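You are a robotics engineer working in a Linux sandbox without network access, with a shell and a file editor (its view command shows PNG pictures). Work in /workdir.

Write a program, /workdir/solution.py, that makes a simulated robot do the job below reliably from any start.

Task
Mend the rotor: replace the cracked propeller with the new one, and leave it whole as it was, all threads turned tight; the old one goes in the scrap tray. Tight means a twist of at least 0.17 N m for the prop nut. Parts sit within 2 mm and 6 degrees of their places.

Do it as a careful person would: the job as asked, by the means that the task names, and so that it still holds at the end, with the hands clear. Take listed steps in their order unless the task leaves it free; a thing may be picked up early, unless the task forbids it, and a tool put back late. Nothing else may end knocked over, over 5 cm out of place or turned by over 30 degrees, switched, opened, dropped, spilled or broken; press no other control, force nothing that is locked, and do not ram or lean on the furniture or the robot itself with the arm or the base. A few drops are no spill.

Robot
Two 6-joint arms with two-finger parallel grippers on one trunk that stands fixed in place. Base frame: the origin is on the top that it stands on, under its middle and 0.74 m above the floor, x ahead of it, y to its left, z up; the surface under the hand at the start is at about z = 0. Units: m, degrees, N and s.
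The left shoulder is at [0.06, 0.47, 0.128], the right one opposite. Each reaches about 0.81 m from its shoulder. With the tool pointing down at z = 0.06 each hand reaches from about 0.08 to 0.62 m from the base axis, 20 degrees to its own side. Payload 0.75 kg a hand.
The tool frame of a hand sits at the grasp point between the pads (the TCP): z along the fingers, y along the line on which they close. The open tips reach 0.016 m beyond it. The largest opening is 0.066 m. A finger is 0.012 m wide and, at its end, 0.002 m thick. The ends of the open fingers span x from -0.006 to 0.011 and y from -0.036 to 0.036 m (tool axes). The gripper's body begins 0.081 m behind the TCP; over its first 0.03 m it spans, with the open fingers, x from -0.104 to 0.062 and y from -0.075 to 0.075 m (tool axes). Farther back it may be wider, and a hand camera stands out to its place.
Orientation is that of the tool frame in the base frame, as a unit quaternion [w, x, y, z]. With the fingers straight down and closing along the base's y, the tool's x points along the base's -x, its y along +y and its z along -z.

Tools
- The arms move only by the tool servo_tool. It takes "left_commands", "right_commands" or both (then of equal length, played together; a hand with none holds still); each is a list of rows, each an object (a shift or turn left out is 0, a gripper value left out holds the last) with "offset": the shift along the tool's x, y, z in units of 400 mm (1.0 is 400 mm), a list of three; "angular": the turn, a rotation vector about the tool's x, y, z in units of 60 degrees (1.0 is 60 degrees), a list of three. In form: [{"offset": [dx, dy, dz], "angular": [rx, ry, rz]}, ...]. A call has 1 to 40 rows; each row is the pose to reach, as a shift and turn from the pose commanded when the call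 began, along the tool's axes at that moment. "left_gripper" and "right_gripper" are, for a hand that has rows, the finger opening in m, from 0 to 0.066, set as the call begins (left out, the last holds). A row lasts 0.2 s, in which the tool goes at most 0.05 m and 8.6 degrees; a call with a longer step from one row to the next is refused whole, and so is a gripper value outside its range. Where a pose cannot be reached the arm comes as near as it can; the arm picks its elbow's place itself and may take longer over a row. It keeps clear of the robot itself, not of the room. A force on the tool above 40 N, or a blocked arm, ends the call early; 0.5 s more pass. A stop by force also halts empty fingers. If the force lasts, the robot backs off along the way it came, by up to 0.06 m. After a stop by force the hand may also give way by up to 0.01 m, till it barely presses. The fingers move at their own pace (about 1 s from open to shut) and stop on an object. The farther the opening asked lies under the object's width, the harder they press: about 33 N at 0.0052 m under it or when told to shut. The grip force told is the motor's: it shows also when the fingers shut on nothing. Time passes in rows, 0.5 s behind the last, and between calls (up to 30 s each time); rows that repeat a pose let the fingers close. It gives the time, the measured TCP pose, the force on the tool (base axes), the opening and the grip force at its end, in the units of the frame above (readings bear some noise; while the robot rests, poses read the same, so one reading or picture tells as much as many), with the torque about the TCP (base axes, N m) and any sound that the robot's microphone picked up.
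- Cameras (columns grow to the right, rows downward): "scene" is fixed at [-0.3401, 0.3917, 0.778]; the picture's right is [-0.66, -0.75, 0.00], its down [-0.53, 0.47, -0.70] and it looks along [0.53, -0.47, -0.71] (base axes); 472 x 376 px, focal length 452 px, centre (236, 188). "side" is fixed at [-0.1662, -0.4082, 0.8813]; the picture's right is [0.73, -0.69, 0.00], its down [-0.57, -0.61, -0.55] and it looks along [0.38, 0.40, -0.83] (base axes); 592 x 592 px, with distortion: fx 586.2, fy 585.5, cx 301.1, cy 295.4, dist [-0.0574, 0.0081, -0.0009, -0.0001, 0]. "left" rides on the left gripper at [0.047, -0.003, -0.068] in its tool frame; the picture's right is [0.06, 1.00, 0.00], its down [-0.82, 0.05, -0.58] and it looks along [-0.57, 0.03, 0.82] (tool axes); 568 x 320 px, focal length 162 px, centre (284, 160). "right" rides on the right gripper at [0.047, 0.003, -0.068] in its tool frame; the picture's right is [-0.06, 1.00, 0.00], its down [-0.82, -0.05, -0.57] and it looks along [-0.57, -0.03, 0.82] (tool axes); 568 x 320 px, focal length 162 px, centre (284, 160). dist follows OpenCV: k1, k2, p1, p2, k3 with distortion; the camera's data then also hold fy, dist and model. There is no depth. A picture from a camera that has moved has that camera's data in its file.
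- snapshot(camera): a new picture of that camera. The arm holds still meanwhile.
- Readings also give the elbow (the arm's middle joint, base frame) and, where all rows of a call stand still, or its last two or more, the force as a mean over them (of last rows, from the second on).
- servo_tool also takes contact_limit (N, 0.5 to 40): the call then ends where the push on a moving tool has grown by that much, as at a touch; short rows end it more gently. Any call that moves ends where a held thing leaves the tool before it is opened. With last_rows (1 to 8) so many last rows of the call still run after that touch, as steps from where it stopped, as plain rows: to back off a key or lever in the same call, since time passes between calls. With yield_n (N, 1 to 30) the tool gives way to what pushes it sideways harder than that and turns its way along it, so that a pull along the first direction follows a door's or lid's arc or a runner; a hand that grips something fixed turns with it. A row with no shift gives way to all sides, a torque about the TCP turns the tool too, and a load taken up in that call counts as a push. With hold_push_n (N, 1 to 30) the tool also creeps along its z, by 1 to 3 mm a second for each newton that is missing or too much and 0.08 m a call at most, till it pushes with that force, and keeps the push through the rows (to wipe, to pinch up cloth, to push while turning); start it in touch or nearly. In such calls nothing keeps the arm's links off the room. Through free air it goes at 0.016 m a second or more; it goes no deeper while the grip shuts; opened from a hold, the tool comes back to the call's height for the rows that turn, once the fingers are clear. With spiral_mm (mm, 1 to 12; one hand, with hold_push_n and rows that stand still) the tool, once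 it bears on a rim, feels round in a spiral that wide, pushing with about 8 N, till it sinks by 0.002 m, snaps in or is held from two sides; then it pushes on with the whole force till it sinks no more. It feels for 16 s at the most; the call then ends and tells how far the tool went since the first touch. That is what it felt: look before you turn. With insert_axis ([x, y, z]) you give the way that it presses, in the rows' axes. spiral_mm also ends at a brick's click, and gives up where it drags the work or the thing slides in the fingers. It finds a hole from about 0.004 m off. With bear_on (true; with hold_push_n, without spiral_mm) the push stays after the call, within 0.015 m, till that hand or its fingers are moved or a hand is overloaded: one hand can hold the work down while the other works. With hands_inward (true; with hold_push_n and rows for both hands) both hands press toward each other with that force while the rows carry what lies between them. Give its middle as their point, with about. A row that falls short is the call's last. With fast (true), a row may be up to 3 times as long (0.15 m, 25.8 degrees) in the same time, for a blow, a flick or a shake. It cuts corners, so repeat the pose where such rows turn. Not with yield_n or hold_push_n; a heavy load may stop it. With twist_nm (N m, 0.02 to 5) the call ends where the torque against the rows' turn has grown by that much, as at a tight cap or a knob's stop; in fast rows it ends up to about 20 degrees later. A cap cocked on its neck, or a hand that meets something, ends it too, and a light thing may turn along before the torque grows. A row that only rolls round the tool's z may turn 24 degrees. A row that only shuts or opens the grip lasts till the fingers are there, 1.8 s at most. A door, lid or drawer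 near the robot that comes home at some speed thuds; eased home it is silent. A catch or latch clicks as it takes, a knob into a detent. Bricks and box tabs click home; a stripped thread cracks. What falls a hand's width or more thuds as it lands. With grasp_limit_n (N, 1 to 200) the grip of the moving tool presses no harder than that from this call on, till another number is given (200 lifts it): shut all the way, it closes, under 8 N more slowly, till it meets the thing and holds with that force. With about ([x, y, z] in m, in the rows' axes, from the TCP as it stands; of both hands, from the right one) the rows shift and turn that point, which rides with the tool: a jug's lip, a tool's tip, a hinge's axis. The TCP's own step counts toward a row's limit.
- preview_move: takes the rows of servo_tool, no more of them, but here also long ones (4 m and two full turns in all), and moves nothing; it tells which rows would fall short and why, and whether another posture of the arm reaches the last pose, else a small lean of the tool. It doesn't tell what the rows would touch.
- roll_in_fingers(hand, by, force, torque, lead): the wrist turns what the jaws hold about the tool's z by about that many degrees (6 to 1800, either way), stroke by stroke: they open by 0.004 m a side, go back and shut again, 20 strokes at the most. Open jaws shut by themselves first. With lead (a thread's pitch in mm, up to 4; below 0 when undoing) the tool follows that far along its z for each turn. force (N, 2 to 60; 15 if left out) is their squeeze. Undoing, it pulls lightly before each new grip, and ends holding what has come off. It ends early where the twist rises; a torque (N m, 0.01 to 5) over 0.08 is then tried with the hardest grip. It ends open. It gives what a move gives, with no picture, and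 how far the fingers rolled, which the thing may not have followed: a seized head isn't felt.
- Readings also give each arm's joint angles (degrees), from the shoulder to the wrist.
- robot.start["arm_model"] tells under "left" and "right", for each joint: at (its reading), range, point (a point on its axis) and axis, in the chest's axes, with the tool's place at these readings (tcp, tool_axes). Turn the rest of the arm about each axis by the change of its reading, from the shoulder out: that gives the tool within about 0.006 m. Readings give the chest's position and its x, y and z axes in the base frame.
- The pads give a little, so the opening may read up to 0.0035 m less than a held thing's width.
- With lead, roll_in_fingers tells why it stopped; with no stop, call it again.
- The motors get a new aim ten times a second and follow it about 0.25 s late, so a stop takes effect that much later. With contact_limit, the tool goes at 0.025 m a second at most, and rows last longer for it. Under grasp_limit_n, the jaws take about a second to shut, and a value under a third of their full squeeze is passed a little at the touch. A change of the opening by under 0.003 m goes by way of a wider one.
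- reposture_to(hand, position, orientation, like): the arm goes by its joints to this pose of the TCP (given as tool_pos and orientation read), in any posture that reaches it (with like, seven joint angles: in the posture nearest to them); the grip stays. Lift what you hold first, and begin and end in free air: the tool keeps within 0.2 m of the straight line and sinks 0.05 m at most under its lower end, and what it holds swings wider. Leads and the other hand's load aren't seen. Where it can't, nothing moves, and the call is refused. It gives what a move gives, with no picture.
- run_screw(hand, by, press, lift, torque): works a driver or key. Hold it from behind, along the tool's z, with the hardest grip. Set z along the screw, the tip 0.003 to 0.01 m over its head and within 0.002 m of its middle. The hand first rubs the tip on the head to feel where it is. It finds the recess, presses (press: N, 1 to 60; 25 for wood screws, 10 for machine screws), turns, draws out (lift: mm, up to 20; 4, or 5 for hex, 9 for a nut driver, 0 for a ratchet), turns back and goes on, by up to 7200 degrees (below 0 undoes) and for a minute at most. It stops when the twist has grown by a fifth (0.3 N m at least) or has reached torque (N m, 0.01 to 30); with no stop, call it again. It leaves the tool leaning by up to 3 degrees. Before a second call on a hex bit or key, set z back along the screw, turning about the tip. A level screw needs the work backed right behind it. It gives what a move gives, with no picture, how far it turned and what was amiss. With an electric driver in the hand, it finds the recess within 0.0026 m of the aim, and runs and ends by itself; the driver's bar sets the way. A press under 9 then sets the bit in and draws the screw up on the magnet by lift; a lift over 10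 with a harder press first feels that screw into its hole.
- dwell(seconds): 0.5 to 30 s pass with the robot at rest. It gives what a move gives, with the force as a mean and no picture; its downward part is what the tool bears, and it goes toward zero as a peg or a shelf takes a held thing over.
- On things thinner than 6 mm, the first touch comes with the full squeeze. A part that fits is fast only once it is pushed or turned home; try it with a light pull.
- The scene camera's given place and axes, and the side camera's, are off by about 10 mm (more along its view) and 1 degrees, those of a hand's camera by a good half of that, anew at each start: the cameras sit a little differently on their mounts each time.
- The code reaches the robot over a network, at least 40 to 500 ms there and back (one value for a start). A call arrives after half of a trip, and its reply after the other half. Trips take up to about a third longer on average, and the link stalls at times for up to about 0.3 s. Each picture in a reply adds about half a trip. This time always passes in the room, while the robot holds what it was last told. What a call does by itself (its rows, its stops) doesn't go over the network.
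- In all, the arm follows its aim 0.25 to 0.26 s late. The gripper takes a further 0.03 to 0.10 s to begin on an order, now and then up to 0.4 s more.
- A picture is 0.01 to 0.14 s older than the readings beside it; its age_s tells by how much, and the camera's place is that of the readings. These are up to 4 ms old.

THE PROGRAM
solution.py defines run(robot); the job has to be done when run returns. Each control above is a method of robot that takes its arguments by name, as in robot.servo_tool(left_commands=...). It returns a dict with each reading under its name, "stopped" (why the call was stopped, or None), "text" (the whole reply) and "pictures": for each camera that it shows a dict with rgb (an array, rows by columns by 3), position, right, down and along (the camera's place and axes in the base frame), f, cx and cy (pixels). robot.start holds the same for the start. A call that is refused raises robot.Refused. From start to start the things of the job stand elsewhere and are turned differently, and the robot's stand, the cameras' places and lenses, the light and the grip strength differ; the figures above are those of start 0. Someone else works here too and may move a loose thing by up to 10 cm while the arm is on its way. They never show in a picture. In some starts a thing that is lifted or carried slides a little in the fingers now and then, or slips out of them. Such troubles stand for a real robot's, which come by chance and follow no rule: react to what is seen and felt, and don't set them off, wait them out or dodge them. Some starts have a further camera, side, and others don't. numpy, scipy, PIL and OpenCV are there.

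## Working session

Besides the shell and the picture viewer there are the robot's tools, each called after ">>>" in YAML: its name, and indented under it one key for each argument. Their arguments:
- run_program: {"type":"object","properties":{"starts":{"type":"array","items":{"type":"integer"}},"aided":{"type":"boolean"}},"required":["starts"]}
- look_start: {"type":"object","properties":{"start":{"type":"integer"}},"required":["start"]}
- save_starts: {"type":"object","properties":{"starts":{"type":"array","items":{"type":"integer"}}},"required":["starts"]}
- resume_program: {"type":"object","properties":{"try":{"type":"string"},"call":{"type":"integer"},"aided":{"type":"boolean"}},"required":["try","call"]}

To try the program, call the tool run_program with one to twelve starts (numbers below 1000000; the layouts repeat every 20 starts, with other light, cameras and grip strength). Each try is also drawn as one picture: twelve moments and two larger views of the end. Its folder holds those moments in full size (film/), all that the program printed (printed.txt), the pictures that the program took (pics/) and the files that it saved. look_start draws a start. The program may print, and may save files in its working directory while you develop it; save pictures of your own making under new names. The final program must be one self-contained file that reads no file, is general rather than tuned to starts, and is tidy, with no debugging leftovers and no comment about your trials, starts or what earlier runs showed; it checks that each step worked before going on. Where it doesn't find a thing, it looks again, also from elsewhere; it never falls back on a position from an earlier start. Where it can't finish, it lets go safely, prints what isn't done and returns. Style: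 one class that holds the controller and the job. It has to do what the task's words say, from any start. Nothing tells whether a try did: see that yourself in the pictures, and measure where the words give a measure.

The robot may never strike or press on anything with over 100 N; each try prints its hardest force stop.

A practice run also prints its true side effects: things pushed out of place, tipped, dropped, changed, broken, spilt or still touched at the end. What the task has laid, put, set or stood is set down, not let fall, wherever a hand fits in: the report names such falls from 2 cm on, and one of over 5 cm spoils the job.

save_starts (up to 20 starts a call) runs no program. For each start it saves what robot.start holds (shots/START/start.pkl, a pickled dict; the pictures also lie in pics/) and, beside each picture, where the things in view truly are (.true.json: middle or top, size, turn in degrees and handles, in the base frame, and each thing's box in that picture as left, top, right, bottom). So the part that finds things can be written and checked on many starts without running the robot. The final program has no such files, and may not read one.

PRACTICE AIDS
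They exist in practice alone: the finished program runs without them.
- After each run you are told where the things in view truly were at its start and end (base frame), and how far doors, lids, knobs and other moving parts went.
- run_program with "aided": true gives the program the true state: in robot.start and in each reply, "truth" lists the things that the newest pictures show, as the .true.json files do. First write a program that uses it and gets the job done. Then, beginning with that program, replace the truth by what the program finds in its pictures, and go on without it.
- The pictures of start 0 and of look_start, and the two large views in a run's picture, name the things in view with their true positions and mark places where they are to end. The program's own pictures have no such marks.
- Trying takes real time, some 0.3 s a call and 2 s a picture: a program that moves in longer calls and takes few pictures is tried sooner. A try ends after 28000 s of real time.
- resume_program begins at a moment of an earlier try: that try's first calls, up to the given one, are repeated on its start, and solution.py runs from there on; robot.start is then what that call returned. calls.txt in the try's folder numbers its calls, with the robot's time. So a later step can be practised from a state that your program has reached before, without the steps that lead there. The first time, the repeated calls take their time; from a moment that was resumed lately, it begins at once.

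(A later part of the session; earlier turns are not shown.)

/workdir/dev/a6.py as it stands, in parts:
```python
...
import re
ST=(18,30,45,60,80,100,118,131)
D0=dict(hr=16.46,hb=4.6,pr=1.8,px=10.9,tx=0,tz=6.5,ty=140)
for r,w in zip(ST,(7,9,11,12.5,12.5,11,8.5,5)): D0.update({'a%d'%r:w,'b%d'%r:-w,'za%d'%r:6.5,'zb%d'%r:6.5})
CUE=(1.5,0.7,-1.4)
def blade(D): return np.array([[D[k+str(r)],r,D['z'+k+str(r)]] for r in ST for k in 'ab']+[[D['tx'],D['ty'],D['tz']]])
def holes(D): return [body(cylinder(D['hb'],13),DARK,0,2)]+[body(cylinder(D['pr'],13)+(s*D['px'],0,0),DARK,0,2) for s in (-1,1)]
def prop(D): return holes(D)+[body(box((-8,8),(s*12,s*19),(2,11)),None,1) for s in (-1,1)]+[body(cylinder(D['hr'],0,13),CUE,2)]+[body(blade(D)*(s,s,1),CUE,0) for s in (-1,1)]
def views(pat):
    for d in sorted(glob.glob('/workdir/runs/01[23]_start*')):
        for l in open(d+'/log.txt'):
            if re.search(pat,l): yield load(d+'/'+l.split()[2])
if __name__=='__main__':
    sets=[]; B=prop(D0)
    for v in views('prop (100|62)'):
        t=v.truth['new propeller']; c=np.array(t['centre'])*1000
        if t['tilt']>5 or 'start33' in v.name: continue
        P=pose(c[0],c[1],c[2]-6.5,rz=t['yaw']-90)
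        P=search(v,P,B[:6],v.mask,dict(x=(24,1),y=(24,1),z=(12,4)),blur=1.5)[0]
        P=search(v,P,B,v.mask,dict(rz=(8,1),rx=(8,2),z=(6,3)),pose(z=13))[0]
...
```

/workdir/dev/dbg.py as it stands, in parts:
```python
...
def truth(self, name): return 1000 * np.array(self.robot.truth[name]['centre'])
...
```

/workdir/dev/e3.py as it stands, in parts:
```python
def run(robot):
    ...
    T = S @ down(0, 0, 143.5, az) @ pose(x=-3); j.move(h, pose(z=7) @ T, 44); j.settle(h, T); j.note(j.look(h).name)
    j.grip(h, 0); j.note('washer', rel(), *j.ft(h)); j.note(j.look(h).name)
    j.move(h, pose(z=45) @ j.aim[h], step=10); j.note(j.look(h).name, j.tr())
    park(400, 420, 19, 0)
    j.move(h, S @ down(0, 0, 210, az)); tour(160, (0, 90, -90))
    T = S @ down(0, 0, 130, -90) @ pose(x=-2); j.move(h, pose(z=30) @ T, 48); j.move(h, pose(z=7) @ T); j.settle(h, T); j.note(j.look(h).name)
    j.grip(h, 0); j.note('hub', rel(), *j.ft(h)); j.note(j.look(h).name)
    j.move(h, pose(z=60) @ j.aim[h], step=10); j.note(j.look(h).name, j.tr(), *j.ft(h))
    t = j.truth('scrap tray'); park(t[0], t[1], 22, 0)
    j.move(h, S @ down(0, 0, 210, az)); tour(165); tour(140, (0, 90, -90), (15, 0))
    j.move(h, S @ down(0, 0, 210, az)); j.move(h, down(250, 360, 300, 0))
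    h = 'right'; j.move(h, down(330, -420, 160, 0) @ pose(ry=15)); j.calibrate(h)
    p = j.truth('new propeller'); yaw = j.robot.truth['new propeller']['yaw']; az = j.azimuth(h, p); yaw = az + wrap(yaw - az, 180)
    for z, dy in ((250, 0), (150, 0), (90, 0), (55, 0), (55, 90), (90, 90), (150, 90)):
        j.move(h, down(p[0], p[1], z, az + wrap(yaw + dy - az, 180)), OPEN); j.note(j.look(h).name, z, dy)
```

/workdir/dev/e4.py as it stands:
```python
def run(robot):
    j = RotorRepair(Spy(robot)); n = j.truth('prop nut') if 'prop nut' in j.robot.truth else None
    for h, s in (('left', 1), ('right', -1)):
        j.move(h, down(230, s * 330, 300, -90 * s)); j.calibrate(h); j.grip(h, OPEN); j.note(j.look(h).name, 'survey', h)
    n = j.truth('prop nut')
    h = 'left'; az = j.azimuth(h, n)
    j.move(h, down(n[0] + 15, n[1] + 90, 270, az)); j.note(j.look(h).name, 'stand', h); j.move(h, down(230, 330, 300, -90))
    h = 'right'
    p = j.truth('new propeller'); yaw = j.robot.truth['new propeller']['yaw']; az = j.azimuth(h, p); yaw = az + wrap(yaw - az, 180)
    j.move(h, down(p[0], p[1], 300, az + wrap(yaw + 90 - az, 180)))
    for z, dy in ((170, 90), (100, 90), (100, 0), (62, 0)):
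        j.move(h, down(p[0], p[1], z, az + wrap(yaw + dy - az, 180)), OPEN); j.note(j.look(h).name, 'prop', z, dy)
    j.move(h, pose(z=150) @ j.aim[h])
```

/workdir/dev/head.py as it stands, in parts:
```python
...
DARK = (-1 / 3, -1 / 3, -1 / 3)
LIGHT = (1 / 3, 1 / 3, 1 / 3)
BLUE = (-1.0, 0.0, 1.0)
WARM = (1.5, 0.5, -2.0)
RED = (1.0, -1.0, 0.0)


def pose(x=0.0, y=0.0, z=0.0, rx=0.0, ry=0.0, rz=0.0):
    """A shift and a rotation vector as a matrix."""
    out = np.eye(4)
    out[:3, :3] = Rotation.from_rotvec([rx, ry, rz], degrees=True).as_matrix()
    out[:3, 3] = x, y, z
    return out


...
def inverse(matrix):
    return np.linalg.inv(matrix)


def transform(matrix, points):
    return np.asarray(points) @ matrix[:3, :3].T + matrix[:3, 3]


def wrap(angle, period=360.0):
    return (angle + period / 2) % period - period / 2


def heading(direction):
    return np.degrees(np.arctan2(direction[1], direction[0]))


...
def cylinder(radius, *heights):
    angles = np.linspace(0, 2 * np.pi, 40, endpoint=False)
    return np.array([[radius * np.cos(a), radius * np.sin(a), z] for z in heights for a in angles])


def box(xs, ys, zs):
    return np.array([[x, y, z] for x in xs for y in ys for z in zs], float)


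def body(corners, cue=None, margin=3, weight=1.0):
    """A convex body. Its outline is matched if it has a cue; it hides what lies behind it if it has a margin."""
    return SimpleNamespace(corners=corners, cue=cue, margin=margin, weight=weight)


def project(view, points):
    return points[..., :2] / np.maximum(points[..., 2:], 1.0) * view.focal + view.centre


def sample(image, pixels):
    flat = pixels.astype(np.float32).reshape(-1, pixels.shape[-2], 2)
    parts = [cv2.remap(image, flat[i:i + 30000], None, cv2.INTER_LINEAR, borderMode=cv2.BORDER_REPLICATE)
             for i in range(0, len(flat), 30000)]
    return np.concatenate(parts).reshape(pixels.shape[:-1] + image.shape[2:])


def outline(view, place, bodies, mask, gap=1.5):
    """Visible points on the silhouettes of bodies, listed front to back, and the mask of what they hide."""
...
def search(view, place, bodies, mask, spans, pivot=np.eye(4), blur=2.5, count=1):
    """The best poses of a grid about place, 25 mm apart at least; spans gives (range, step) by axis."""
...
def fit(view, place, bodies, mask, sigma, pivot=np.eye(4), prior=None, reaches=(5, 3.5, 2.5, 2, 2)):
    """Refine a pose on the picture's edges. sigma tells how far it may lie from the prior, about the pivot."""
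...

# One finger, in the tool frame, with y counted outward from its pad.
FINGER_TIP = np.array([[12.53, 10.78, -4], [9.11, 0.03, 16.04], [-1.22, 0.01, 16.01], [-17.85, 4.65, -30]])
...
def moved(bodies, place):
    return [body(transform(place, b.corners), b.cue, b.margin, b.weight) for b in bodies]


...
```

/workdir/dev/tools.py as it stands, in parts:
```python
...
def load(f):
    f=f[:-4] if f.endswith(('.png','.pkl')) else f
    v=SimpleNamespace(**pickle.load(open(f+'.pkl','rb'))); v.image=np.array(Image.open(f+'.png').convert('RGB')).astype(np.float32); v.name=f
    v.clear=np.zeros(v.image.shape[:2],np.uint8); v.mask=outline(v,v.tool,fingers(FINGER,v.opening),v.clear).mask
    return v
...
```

View /workdir/pics/m.png

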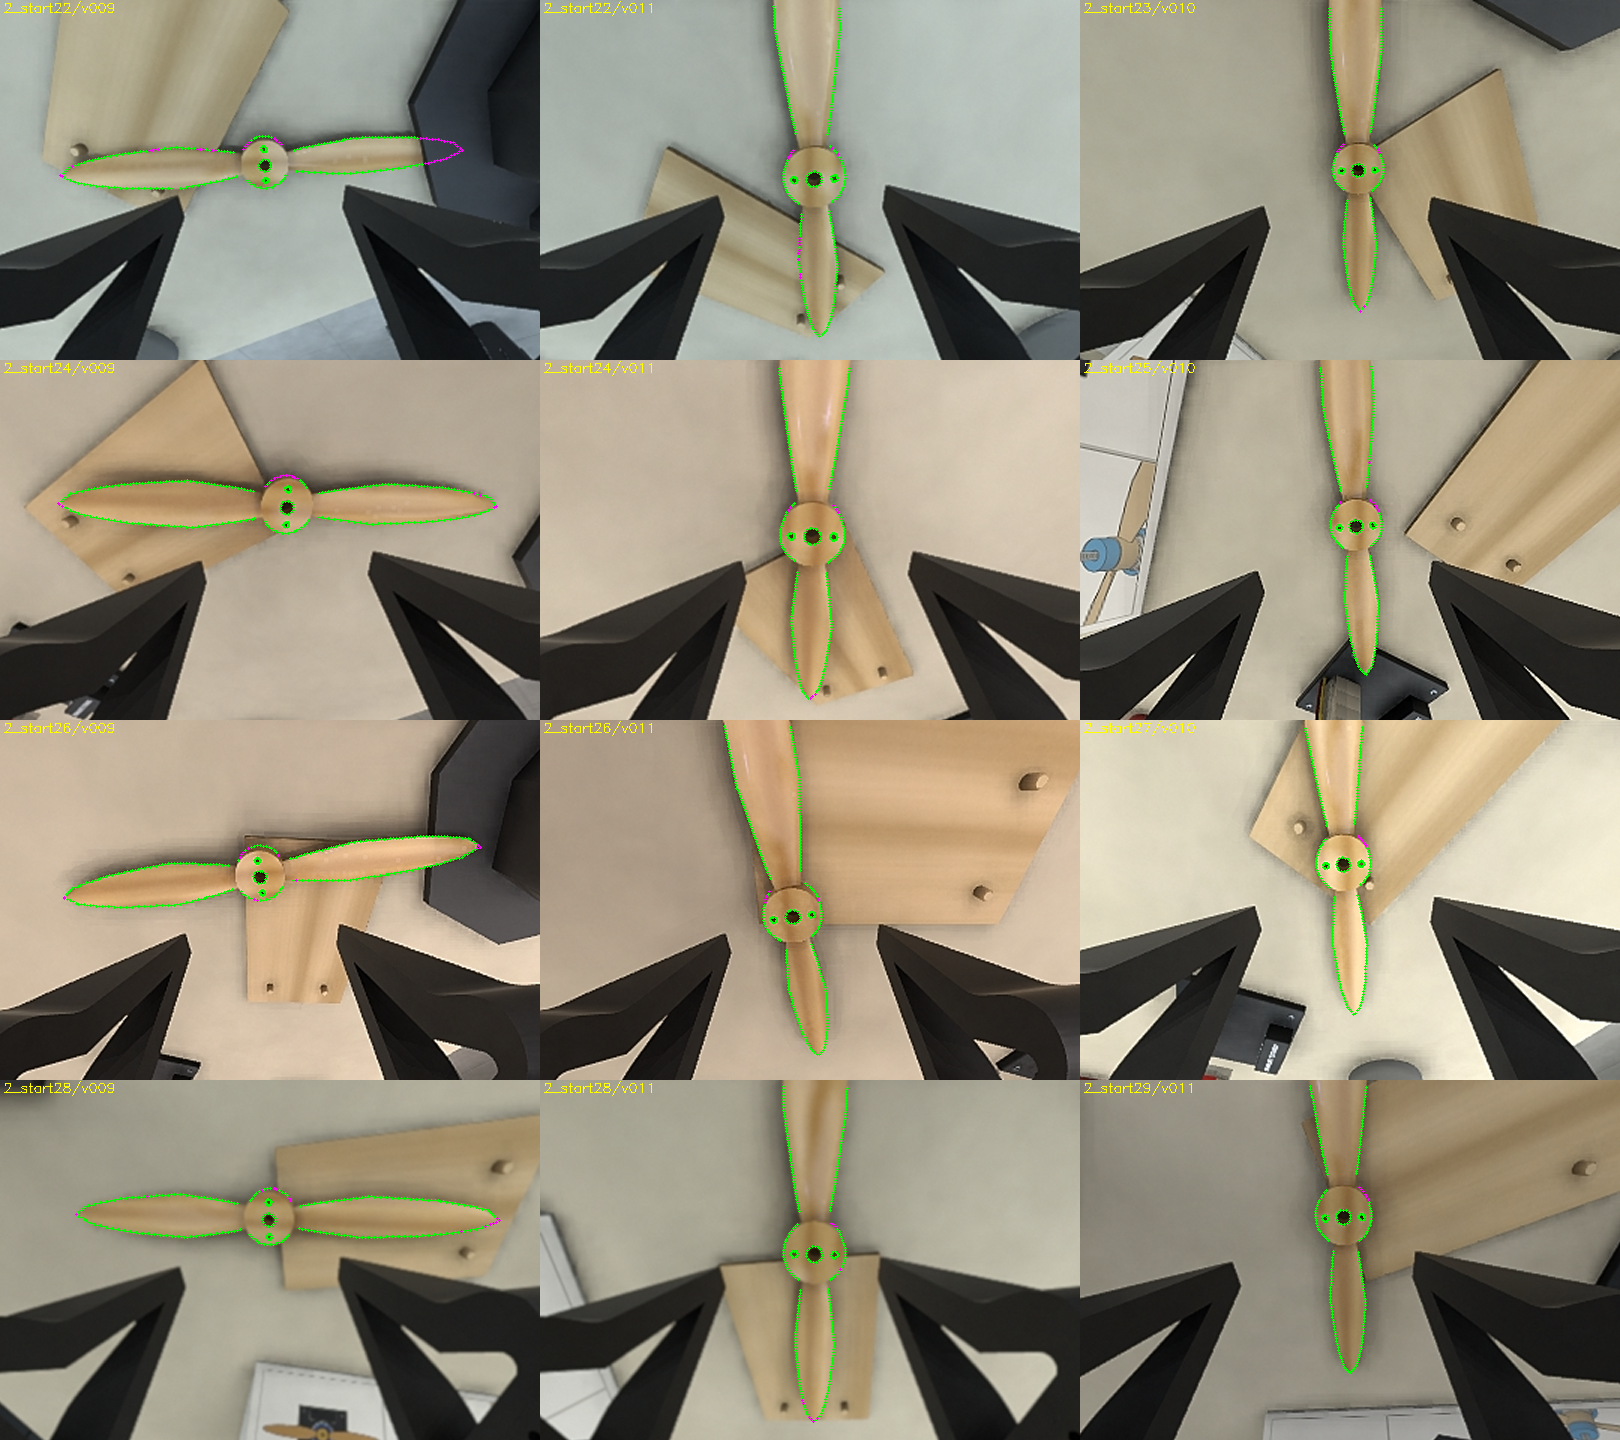

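```bash
cd /workdir/dev; python3 - <<'EOF'
s=open('a6.py').read()
s=s.replace("ST=(18,30,45,60,80,100,118,131)","ST=(19,62,104,128,138)").replace("(7,9,11,12.5,12.5,11,8.5,5)","(7.5,13.5,11.2,7,3)").replace("D0=dict(hr=16.46,hb=4.6,pr=1.8,px=10.9,tx=0,tz=6.5,ty=140)","D0=dict(hb=4.2,pr=1.8,px=10.9,ty=138)")
s=s.replace("D0.update({'a%d'%r:w,'b%d'%r:-w,'za%d'%r:6.5,'zb%d'%r:6.5})","D0.update({'a%d'%r:w,'z%d'%r:0})")
s=s.replace("np.array([[D[k+str(r)],r,D['z'+k+str(r)]] for r in ST for k in 'ab']+[[D['tx'],D['ty'],D['tz']]])","np.array([[k*D['a%d'%r],r if r<138 else D['ty'],6.5-k*D['z%d'%r]] for r in ST for k in (1,-1)])").replace("D['hr']","16.5")
s=s.replace("blur=1.5)[0]","blur=1.5)[0]")
open('a6.py','w').write(s)
EOF
python3 a6.py | tail -2
cat > a7.py <<'EOF'
from a6 import *
D,P=pickle.load(open('prop.pkl','rb')); X=[]
for name,p in P:
    v=load(name); e=outline(v,p,prop(D),v.mask); m=e.owners>=5; uv=project(v,transform(inverse(v.camera)@p,e.points))[m][None]; L=np.log(v.image+12)
    X.append((sample(L,uv-1.8*e.normals[m])-sample(L,uv+1.8*e.normals[m]))[0])
X=np.vstack(X); print(X.mean(0),X.std(0))
for c in ((1.5,.7,-1.4),(1.5,.5,-2),(2,0,-1.5),(2.5,-.5,-1.5),(3,-1,-1.5),(3,-1.5,-1),(2.5,0,-1.5),(1,1,-1)):
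    print(c,np.percentile(X@c,[2,5,10,25,50]),np.linalg.norm(c).round(2))
EOF
python3 a7.py
```

```text
hb=4.17(0.01) pr=1.76(0.01) px=10.81(0.02) ty=141.05(0.15) a19=7.97(0.02) z19=2.42(0.10) a62=13.66(0.01) z62=3.36(0.08) a104=11.05(0.03) z104=1.74(0.08) a128=7.39(0.04) z128=0.37(0.10) a138=2.39(0.06) z138=-0.09(0.10)
[[8.0, 19.0, 4.1], [-8.0, 19.0, 8.9], [13.7, 62.0, 3.1], [-13.7, 62.0, 9.9], [11.0, 104.0, 4.8], [-11.0, 104.0, 8.2], [7.4, 128.0, 6.1], [-7.4, 128.0, 6.9], [2.4, 141.1, 6.6], [-2.4, 141.1, 6.4]]
[0.32 0.24 0.1 ] [0.24 0.26 0.3 ]
(1.5, 0.7, -1.4) [0.15 0.2  0.26 0.38 0.51] 2.17
(1.5, 0.5, -2) [-0.08  0.    0.08  0.24  0.46] 2.55
(2, 0, -1.5) [0.12 0.16 0.21 0.36 0.53] 2.5
(2.5, -0.5, -1.5) [0.12 0.17 0.22 0.38 0.58] 2.96
(3, -1, -1.5) [0.12 0.17 0.23 0.4  0.63] 3.5
(3, -1.5, -1) [0.12 0.17 0.21 0.36 0.55] 3.5
(2.5, 0, -1.5) [0.2  0.26 0.33 0.49 0.65] 2.92
(1, 1, -1) [0.09 0.16 0.22 0.31 0.42] 1.73
```

```bash
cd /workdir/dev; grep -h TEXT ../runs/01[23]_start*/log.txt | cut -c1-160 | sort | uniq -c | head -5; python3 - <<'EOF'
s=open('head.py').read()
a=s.index('# One finger, in the tool frame')
s=s[:a].replace("RED = (1.0, -1.0, 0.0)\n","WOOD = (1.5, 0.7, -1.4)\nRED = (1.0, -1.0, 0.0)\nNOT_RED = (-1.0, 1.0, 0.0)\n")
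s+='''def moved(bodies, place, matched=True):
    return [body(transform(place, b.corners), b.cue if matched else None, b.margin, b.weight) for b in bodies]


def fingers(corners, opening, cue=None, margin=7):
    return [body((corners + (0, opening / 2, 0)) * (1, side, 1), cue, margin) for side in (-1, 1)]


def propeller(cue):
    """Bore, pin holes, blade roots, hub and blades; the blades lie along y."""
    sections = ((19, 8.0, 2.4), (62, 13.7, 3.4), (104, 11.0, 1.7), (128, 7.4, 0.4), (141, 2.4, 0.0))
    blade = np.array([[s * width, radius, 6.5 - s * rise] for radius, width, rise in sections for s in (1, -1)])
    return ([body(cylinder(4.17, 13), DARK, 0, 2)]
            + [body(cylinder(1.76, 13) + (s * 10.85, 0, 0), DARK, 0, 2) for s in (-1, 1)]
            + [body(box((-8, 8), (s * 12, s * 19), (2, 11)), margin=1) for s in (-1, 1)]
            + [body(cylinder(16.5, 0, 13), cue)] + [body(blade * (s, s, 1), cue, 5) for s in (-1, 1)])


# One finger, in the tool frame, with y counted outward from its pad.
FINGER_TIP = np.array([[12.53, 10.78, -4], [9.11, 0.03, 16.04], [-1.22, 0.01, 16.01], [-17.85, 4.65, -30]])
FINGER = np.r_[FINGER_TIP, [[9.1, 2.5, 16], [18, 22, -30], [18, 4, -30], [-18, 22, -30], [24, 40, -55],
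                            [-31, 4, -55], [24, 4, -55]]]

# Each part has its frame at the middle of its underside; the stand has its own on the table, under the shaft.
NUT = [body(cylinder(4.33, 19), DARK, 0), body(cylinder(14.5, 3.2, 19), WARM)]
WASHER = [body(cylinder(4.7, 9), DARK, 0, 0.5), body(cylinder(15.5, 0, 9), BLUE)]
TRAY = [body(np.r_[box((-165, 165), (-47, 47), (0, 28)), box((-157, 157), (-55, 55), (0, 28))], RED)]
SHAFT_TOP, THREAD_PITCH, THREAD_TURNS = 148.0, 1.25, 6.1
STAND = [body(cylinder(4, 112, SHAFT_TOP)), body(cylinder(17.3, 107, 112)), body(box((-7, 7), (-32, -20), (80, 104))),
         body(cylinder(23.96, 107.3), BLUE), body(box((15, 62), (-16, 16), (30, 85)), margin=4),
         body(cylinder(28.0, 73.1, 74.7), LIGHT, weight=0.5), body(box((-62, -28), (-35, 35), (8, 22)), margin=2),
         body(box((-60, 60), (-60, 60), (0, 8)), DARK)]
'''
open('head.py','w').write(s)
EOF
cat > a8.py <<'EOF'
from a6 import *
import time
FULL=moved(NUT,pose(z=134))+moved(WASHER[1:],pose(z=125),False)+moved(propeller(WARM)[3:],pose(z=112))+STAND
ROUND=moved(NUT[1:],pose(z=134))+STAND[1:4]
def stand(v,c,span):
    pv=pose(z=140); out=[]
    for p in search(v,c,ROUND,v.mask,dict(x=(span,3),y=(span,3)),blur=2,count=4):
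        for yaw in (0,90):
            q=search(v,p@pose(rz=yaw),FULL,v.mask,dict(rx=(6,2),ry=(6,2),rz=(12,4)),pv,3)[0]
            out.append(fit(v,q,FULL,v.mask,(20,20,10,4,4,10),pv))
    return sorted(out,key=lambda r:-r.score)
PROP=propeller(WOOD)
def prop(v,c,span):
    pv=pose(z=13); out=[]
    for p in search(v,c,[PROP[0],PROP[5]],v.mask,dict(x=(span,2),y=(span,2)),blur=1.5,count=8):
        qs=[search(v,p@pose(rz=yaw),PROP,v.mask,dict(rz=(15,2),x=(2,2),y=(2,2)),pv,2)[0] for yaw in range(0,180,30)]
        out.append(max((fit(v,q,PROP,v.mask,(10,10,8,4,4,10),pv,reaches=(3,2)) for q in qs),key=lambda r:r.score))
    return sorted(out,key=lambda r:-r.score)
def tray(v,c,span):
    out=[fit(v,search(v,c@pose(rz=yaw),TRAY,v.mask,dict(x=(span,8),y=(span,8),rz=(12,6)),blur=5)[0],TRAY,v.mask,(30,30,6,3,3,10),reaches=(8,6,4,3,2)) for yaw in range(0,180,30)]
    return sorted(out,key=lambda r:-r.score)
def rep(v,name,out,t0):
    t=v.truth[name]; c=np.array(t['centre'][:2])*1000; b=out[0]; far=[r.score for r in out if np.linalg.norm(r.place[:2,3]-b.place[:2,3])>30]
    return '%s e%3.0f y%3.0f s%.2f/%.2f %.1fs'%(name[:5],np.linalg.norm(transform(b.place,(0,0,t['centre'][2]*1000))[:2]-c),wrap(heading(b.place[:3,0])-t['yaw']-90,180),b.score,max(far+[0]),time.time()-t0)
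if __name__=='__main__':
  for L,R in zip(views('survey left'),views('survey right')):
    o=[L.name[-7:-5]]; L.truth=R.truth={**L.truth,**R.truth}
    t=time.time(); o.append(rep(L,'prop nut',stand(L,pose(220,0),200),t))
    t=time.time(); o.append(rep(R,'prop nut',stand(R,pose(220,0),200),t))
    t=time.time(); o.append(rep(R,'new propeller',prop(R,pose(200,-270),260),t))
    t=time.time(); o.append(rep(L,'scrap tray',tray(L,pose(250,260),200),t))
    print(' | '.join(o))
EOF
python3 a8.py
```

```text
20 | prop  e 11 y -0 s0.91/0.27 0.2s | prop  e 10 y  0 s0.81/0.23 0.2s | new p e 19 y -0 s0.68/0.27 0.6s | scrap e 15 y -0 s0.95/0.38 0.4s
21 | prop  e 19 y  3 s0.83/0.26 0.2s | prop  e 35 y -4 s0.83/0.42 0.2s | new p e 24 y -3 s0.85/0.24 0.6s | scrap e 11 y  3 s0.99/0.46 0.4s
22 | prop  e  9 y  2 s0.89/0.17 0.2s | prop  e 10 y -1 s0.81/0.35 0.2s | new p e 11 y  0 s0.67/0.24 0.6s | scrap e 14 y  2 s0.99/0.37 0.4s
23 | prop  e 40 y -4 s0.85/0.31 0.2s | prop  e 16 y  1 s0.81/0.35 0.2s | new p e 18 y  0 s0.99/0.28 0.6s | scrap e 36 y -4 s0.91/0.32 0.4s
24 | prop  e  8 y -0 s0.86/0.19 0.2s | prop  e 43 y -5 s0.79/0.26 0.2s | new p e 19 y -5 s0.88/0.30 0.6s | scrap e 13 y -0 s0.83/0.33 0.4s
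25 | prop  e  5 y  1 s0.92/0.28 0.2s | prop  e 21 y  2 s0.78/0.31 0.2s | new p e 21 y  2 s0.86/0.34 0.6s | scrap e  5 y  1 s0.96/0.38 0.4s
26 | prop  e 25 y  4 s0.87/0.21 0.2s | prop  e 12 y  1 s0.78/0.44 0.2s | new p e 25 y  1 s0.94/0.22 0.6s | scrap e 18 y  4 s0.98/0.35 0.4s
27 | prop  e 10 y -1 s0.93/0.21 0.2s | prop  e 12 y -2 s0.82/0.35 0.2s | new p e  8 y -2 s0.83/0.31 0.6s | scrap e 19 y -1 s0.96/0.42 0.4s
28 | prop  e  9 y -2 s0.83/0.23 0.2s | prop  e 18 y -1 s0.73/0.42 0.2s | new p e 22 y -1 s0.75/0.25 0.6s | scrap e  4 y -2 s0.98/0.35 0.4s
29 | prop  e  5 y  1 s0.96/0.27 0.2s | prop  e 13 y -1 s0.83/0.40 0.2s | new p e 16 y -1 s0.81/0.23 0.6s | scrap e 18 y  1 s0.95/0.35 0.3s
30 | prop  e  9 y -3 s0.85/0.21 0.2s | prop  e  8 y  0 s0.77/0.28 0.2s | new p e 12 y  1 s0.72/0.30 0.5s | scrap e 22 y -3 s0.96/0.33 0.4s
31 | prop  e 13 y  1 s0.84/0.13 0.2s | prop  e  6 y  2 s0.78/0.20 0.2s | new p e 15 y  2 s0.89/0.24 0.5s | scrap e 16 y  1 s0.98/0.39 0.4s
32 | prop  e 37 y -3 s0.83/0.38 0.2s | prop  e  9 y  2 s0.78/0.31 0.2s | new p e  8 y  2 s0.87/0.26 0.5s | scrap e 41 y -3 s0.97/0.41 0.4s
33 | prop  e 17 y  0 s0.86/0.21 0.2s | prop  e 13 y  2 s0.77/0.24 0.2s | new p e  3 y  2 s0.78/0.25 0.6s | scrap e 21 y  0 s0.83/0.33 0.4s
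34 | prop  e  5 y -0 s0.85/0.19 0.2s | prop  e 17 y  2 s0.81/0.40 0.2s | new p e 24 y  2 s0.95/0.25 0.6s | scrap e  9 y  0 s0.98/0.42 0.4s
35 | prop  e  9 y  1 s0.90/0.25 0.2s | prop  e 28 y  4 s0.78/0.22 0.2s | new p e 16 y  3 s0.85/0.35 0.6s | scrap e 18 y  1 s0.98/0.34 0.4s
36 | prop  e 27 y  4 s0.90/0.20 0.2s | prop  e 38 y  2 s0.72/0.36 0.2s | new p e 36 y -0 s0.78/0.28 0.5s | scrap e 11 y  4 s0.91/0.37 0.4s
37 | prop  e 20 y  2 s0.80/0.18 0.2s | prop  e 18 y  7 s0.43/0.31 0.2s | new p e 11 y -3 s0.90/0.33 0.6s | scrap e 13 y  2 s1.00/0.44 0.4s
38 | prop  e 14 y  2 s0.86/0.17 0.2s | prop  e 13 y  1 s0.80/0.33 0.2s | new p e 22 y  1 s0.79/0.36 0.5s | scrap e  9 y  2 s0.93/0.39 0.4s
39 | prop  e 24 y  4 s0.88/0.29 0.2s | prop  e  9 y  2 s0.79/0.41 0.2s | new p e 16 y  2 s0.83/0.26 0.6s | scrap e  6 y  4 s0.93/0.36 0.4s
```

```bash
cd /workdir; ls; ls dev; cat dev/head.py
```

```text
__pycache__
dev
pics
runs
shots
solution.py
start0
a1.py
a2.py
a3.py
a4.py
a5.py
a6.py
a7.py
a8.py
base.py
dbg.py
e1.py
e2.py
e3.py
e4.py
fingers.py
head.py
kin.py
lib.py
mk.sh
mont.py
mounts.pkl
poses.pkl
prop.pkl
standfit.py
tools.py
vis.py
"""Mend the rotor: change the cracked propeller on the thrust stand.

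Lengths are in mm and angles in degrees; poses are 4x4 matrices. The arms' readings are some
millimetres and degrees off, so each hand measures with its own camera where things lie in the
frame of its own readings, and moves in that frame.
"""
from types import SimpleNamespace

import cv2
import numpy as np
from scipy.spatial.transform import Rotation

HANDS = ('left', 'right')
OPEN = 66.0
TIP = 16.0
WRIST = 200.0

# Directions in log-RGB along which a body stands out from what surrounds it.
DARK = (-1 / 3, -1 / 3, -1 / 3)
LIGHT = (1 / 3, 1 / 3, 1 / 3)
BLUE = (-1.0, 0.0, 1.0)
WARM = (1.5, 0.5, -2.0)
WOOD = (1.5, 0.7, -1.4)
RED = (1.0, -1.0, 0.0)
NOT_RED = (-1.0, 1.0, 0.0)


def pose(x=0.0, y=0.0, z=0.0, rx=0.0, ry=0.0, rz=0.0):
    """A shift and a rotation vector as a matrix."""
    out = np.eye(4)
    out[:3, :3] = Rotation.from_rotvec([rx, ry, rz], degrees=True).as_matrix()
    out[:3, 3] = x, y, z
    return out


def vector(matrix):
    """The inverse of pose()."""
    return np.r_[matrix[:3, 3], Rotation.from_matrix(matrix[:3, :3]).as_rotvec(degrees=True)]


def inverse(matrix):
    return np.linalg.inv(matrix)


def transform(matrix, points):
    return np.asarray(points) @ matrix[:3, :3].T + matrix[:3, 3]


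def wrap(angle, period=360.0):
    return (angle + period / 2) % period - period / 2


def heading(direction):
    return np.degrees(np.arctan2(direction[1], direction[0]))


def down(x, y, z, yaw):
    """A tool pose with the fingers straight down and the camera on the side opposite to yaw."""
    return pose(x, y, z, rz=yaw) @ pose(ry=180)


def cylinder(radius, *heights):
    angles = np.linspace(0, 2 * np.pi, 40, endpoint=False)
    return np.array([[radius * np.cos(a), radius * np.sin(a), z] for z in heights for a in angles])


def box(xs, ys, zs):
    return np.array([[x, y, z] for x in xs for y in ys for z in zs], float)


def body(corners, cue=None, margin=3, weight=1.0):
    """A convex body. Its outline is matched if it has a cue; it hides what lies behind it if it has a margin."""
    return SimpleNamespace(corners=corners, cue=cue, margin=margin, weight=weight)


def project(view, points):
    return points[..., :2] / np.maximum(points[..., 2:], 1.0) * view.focal + view.centre


def sample(image, pixels):
    flat = pixels.astype(np.float32).reshape(-1, pixels.shape[-2], 2)
    parts = [cv2.remap(image, flat[i:i + 30000], None, cv2.INTER_LINEAR, borderMode=cv2.BORDER_REPLICATE)
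             for i in range(0, len(flat), 30000)]
    return np.concatenate(parts).reshape(pixels.shape[:-1] + image.shape[2:])


def outline(view, place, bodies, mask, gap=1.5):
    """Visible points on the silhouettes of bodies, listed front to back, and the mask of what they hide."""
    mask = mask.copy()
    height, width = mask.shape
    to_camera = inverse(view.camera) @ place
    found = [(np.zeros((0, 3)), np.zeros((0, 2)), np.zeros((0, 3)), np.zeros(0), np.zeros(0))]
    for index, item in enumerate(bodies):
        seen = transform(to_camera, item.corners)
        ahead = seen[:, 2] > 5
        if ahead.sum() < 3:
            continue
        pixels = project(view, seen[ahead])
        hull = cv2.convexHull(pixels.astype(np.float32), returnPoints=False)[:, 0]
        if item.cue and ahead.all():
            step = pixels[np.roll(hull, -1)] - pixels[hull]
            length = np.linalg.norm(step, axis=1)
            run = np.r_[0, np.cumsum(length)]
            at = np.linspace(0, run[-1], int(np.clip(run[-1] / gap, 12, 600)), endpoint=False) + 1e-3
            side = np.searchsorted(run, at) - 1
            a, b = hull[side], np.roll(hull, -1)[side]
            t = (at - run[side]) / length[side]
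            u, v = np.rint(pixels[a] + t[:, None] * step[side]).astype(int).T
            t = (t * seen[a, 2] / (t * seen[a, 2] + (1 - t) * seen[b, 2]))[:, None]
            keep = (u > 3) & (u < width - 4) & (v > 3) & (v < height - 4)
            keep[keep] = mask[v[keep], u[keep]] == 0
            count = keep.sum()
            found.append(((item.corners[a] * (1 - t) + item.corners[b] * t)[keep],
                          (step[side][:, ::-1] * (1, -1) / length[side, None])[keep],
                          np.tile(item.cue, (count, 1)), np.full(count, item.weight), np.full(count, index)))
        if item.margin:
            polygon = np.rint(np.clip(pixels[hull], -3000, 3000)).astype(np.int32)
            cv2.fillConvexPoly(mask, polygon, 1)
            cv2.polylines(mask, [polygon], True, 1, item.margin)
    points, normals, cues, weights, owners = map(np.concatenate, zip(*found))
    return SimpleNamespace(points=points, normals=normals, cues=cues, weights=weights, owners=owners, mask=mask)


def find_edges(view, pixels, edge, reach):
    """The offset along each normal to the likeliest edge with the right contrast, and how clear it is."""
    steps = np.arange(-reach - 2, reach + 2.01, 0.5)
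    profile = sample(view.image, pixels[:, None] + steps[None, :, None] * edge.normals[:, None])
    slope = np.linalg.norm(profile[:, 2:] - profile[:, :-2], axis=2)[:, 2:-2]
    level = (np.log(profile + 12) * edge.cues[:, None]).sum(2)
    contrast = np.clip(2 * (level[:, :-8] + level[:, 1:-7] - level[:, 8:] - level[:, 7:-1]), 0, 1)
    middle, steps = slope[:, 1:-1], steps[4:-4]
    peak = (middle >= slope[:, :-2]) & (middle >= slope[:, 2:])
    merit = np.sqrt(middle) * contrast * peak * np.exp(-0.5 * (steps / reach) ** 2)
    row, best = np.arange(len(pixels)), merit.argmax(1)
    a, b, c = slope[row, best], slope[row, best + 1], slope[row, best + 2]
    offset = steps[best] + 0.25 * (a - c) / np.minimum(a - 2 * b + c, -1e-3)
    return offset, (merit[row, best] > 0) * contrast[row, best] * np.clip(b / 15, 0, 1)


def search(view, place, bodies, mask, spans, pivot=np.eye(4), blur=2.5, count=1):
    """The best poses of a grid about place, 25 mm apart at least; spans gives (range, step) by axis."""
    edge = outline(view, place, bodies, mask, gap=1.5 * blur)
    if len(edge.points) < 8:
        return [place]
    axes = [np.arange(-spans[k][0], spans[k][0] + 1e-6, spans[k][1]) if k in spans else [0.0]
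            for k in ('x', 'y', 'z', 'rx', 'ry', 'rz')]
    grid = np.stack(np.meshgrid(*axes), -1).reshape(-1, 6)
    levels = np.log(cv2.GaussianBlur(view.image, (0, 0), blur / 2) + 12)
    levels[mask > 0] = np.nan
    to_camera = inverse(view.camera) @ place @ pivot
    points = transform(inverse(pivot), edge.points)
    merit = []
    for part in np.array_split(grid, len(grid) // 4000 + 1):
        turn = Rotation.from_rotvec(part[:, 3:], degrees=True).as_matrix()
        pixels = project(view, transform(to_camera, points @ turn.transpose(0, 2, 1) + part[:, None, :3]))
        contrast = sample(levels, pixels - blur * edge.normals) - sample(levels, pixels + blur * edge.normals)
        merit.append(np.clip(np.nan_to_num((contrast * edge.cues).sum(2)), 0, 0.6) @ edge.weights)
    merit, best = np.concatenate(merit), []
    for _ in range(count):
        best.append(grid[merit.argmax()])
        merit[np.linalg.norm(grid[:, :3] - best[-1][:3], axis=1) < 25] = -1
    return [place @ pivot @ pose(*b) @ inverse(pivot) for b in best]


def fit(view, place, bodies, mask, sigma, pivot=np.eye(4), prior=None, reaches=(5, 3.5, 2.5, 2, 2)):
    """Refine a pose on the picture's edges. sigma tells how far it may lie from the prior, about the pivot."""
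    origin = (place if prior is None else prior) @ pivot
    current = place @ pivot
    stiffness = np.diag(np.asarray(sigma, float) ** -2)
    for reach in reaches:
        edge = outline(view, current @ inverse(pivot), bodies, mask)
        if len(edge.points) < 8:
            return SimpleNamespace(place=place, score=0.0, shares=np.zeros(len(bodies)))
        points = transform(inverse(pivot), edge.points)
        target = project(view, transform(inverse(view.camera) @ current, points))
        offset, clarity = find_edges(view, target, edge, reach)
        target += offset[:, None] * edge.normals
        for narrowing in 0.6 ** np.arange(4):
            to_camera = inverse(view.camera) @ current
            seen = transform(to_camera, points)
            error = ((target - project(view, seen)) * edge.normals).sum(1)
            weight = clarity * edge.weights / (1 + (error / max(0.35, 0.45 * reach * narrowing)) ** 2) ** 2 / 0.36
            shift = np.c_[edge.normals, -(edge.normals * seen[:, :2]).sum(1) / seen[:, 2]] * view.focal / seen[:, 2:]
            shift = shift @ to_camera[:3, :3]
            jacobian = np.c_[shift, np.radians(np.cross(points, shift))]
            pull = jacobian.T @ (weight * error) - stiffness @ vector(inverse(origin) @ current)
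            current = current @ pose(*np.linalg.solve(jacobian.T @ (jacobian * weight[:, None]) + stiffness, pull))
    matched = clarity * (np.abs(error) < 0.9)
    shares = [matched[edge.owners == k].sum() / max(8, (edge.owners == k).sum()) for k in range(len(bodies))]
    return SimpleNamespace(place=current @ inverse(pivot), score=matched.mean(), shares=np.array(shares))


def moved(bodies, place, matched=True):
    return [body(transform(place, b.corners), b.cue if matched else None, b.margin, b.weight) for b in bodies]


def fingers(corners, opening, cue=None, margin=7):
    return [body((corners + (0, opening / 2, 0)) * (1, side, 1), cue, margin) for side in (-1, 1)]


def propeller(cue):
    """Bore, pin holes, blade roots, hub and blades; the blades lie along y."""
    sections = ((19, 8.0, 2.4), (62, 13.7, 3.4), (104, 11.0, 1.7), (128, 7.4, 0.4), (141, 2.4, 0.0))
    blade = np.array([[s * width, radius, 6.5 - s * rise] for radius, width, rise in sections for s in (1, -1)])
    return ([body(cylinder(4.17, 13), DARK, 0, 2)]
            + [body(cylinder(1.76, 13) + (s * 10.85, 0, 0), DARK, 0, 2) for s in (-1, 1)]
            + [body(box((-8, 8), (s * 12, s * 19), (2, 11)), margin=1) for s in (-1, 1)]
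            + [body(cylinder(16.5, 0, 13), cue)] + [body(blade * (s, s, 1), cue, 5) for s in (-1, 1)])


# One finger, in the tool frame, with y counted outward from its pad.
FINGER_TIP = np.array([[12.53, 10.78, -4], [9.11, 0.03, 16.04], [-1.22, 0.01, 16.01], [-17.85, 4.65, -30]])
FINGER = np.r_[FINGER_TIP, [[9.1, 2.5, 16], [18, 22, -30], [18, 4, -30], [-18, 22, -30], [24, 40, -55],
                            [-31, 4, -55], [24, 4, -55]]]

# Each part has its frame at the middle of its underside; the stand has its own on the table, under the shaft.
NUT = [body(cylinder(4.33, 19), DARK, 0), body(cylinder(14.5, 3.2, 19), WARM)]
WASHER = [body(cylinder(4.7, 9), DARK, 0, 0.5), body(cylinder(15.5, 0, 9), BLUE)]
TRAY = [body(np.r_[box((-165, 165), (-47, 47), (0, 28)), box((-157, 157), (-55, 55), (0, 28))], RED)]
SHAFT_TOP, THREAD_PITCH, THREAD_TURNS = 148.0, 1.25, 6.1
STAND = [body(cylinder(4, 112, SHAFT_TOP)), body(cylinder(17.3, 107, 112)), body(box((-7, 7), (-32, -20), (80, 104))),
         body(cylinder(23.96, 107.3), BLUE), body(box((15, 62), (-16, 16), (30, 85)), margin=4),
         body(cylinder(28.0, 73.1, 74.7), LIGHT, weight=0.5), body(box((-62, -28), (-35, 35), (8, 22)), margin=2),
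         body(box((-60, 60), (-60, 60), (0, 8)), DARK)]
```

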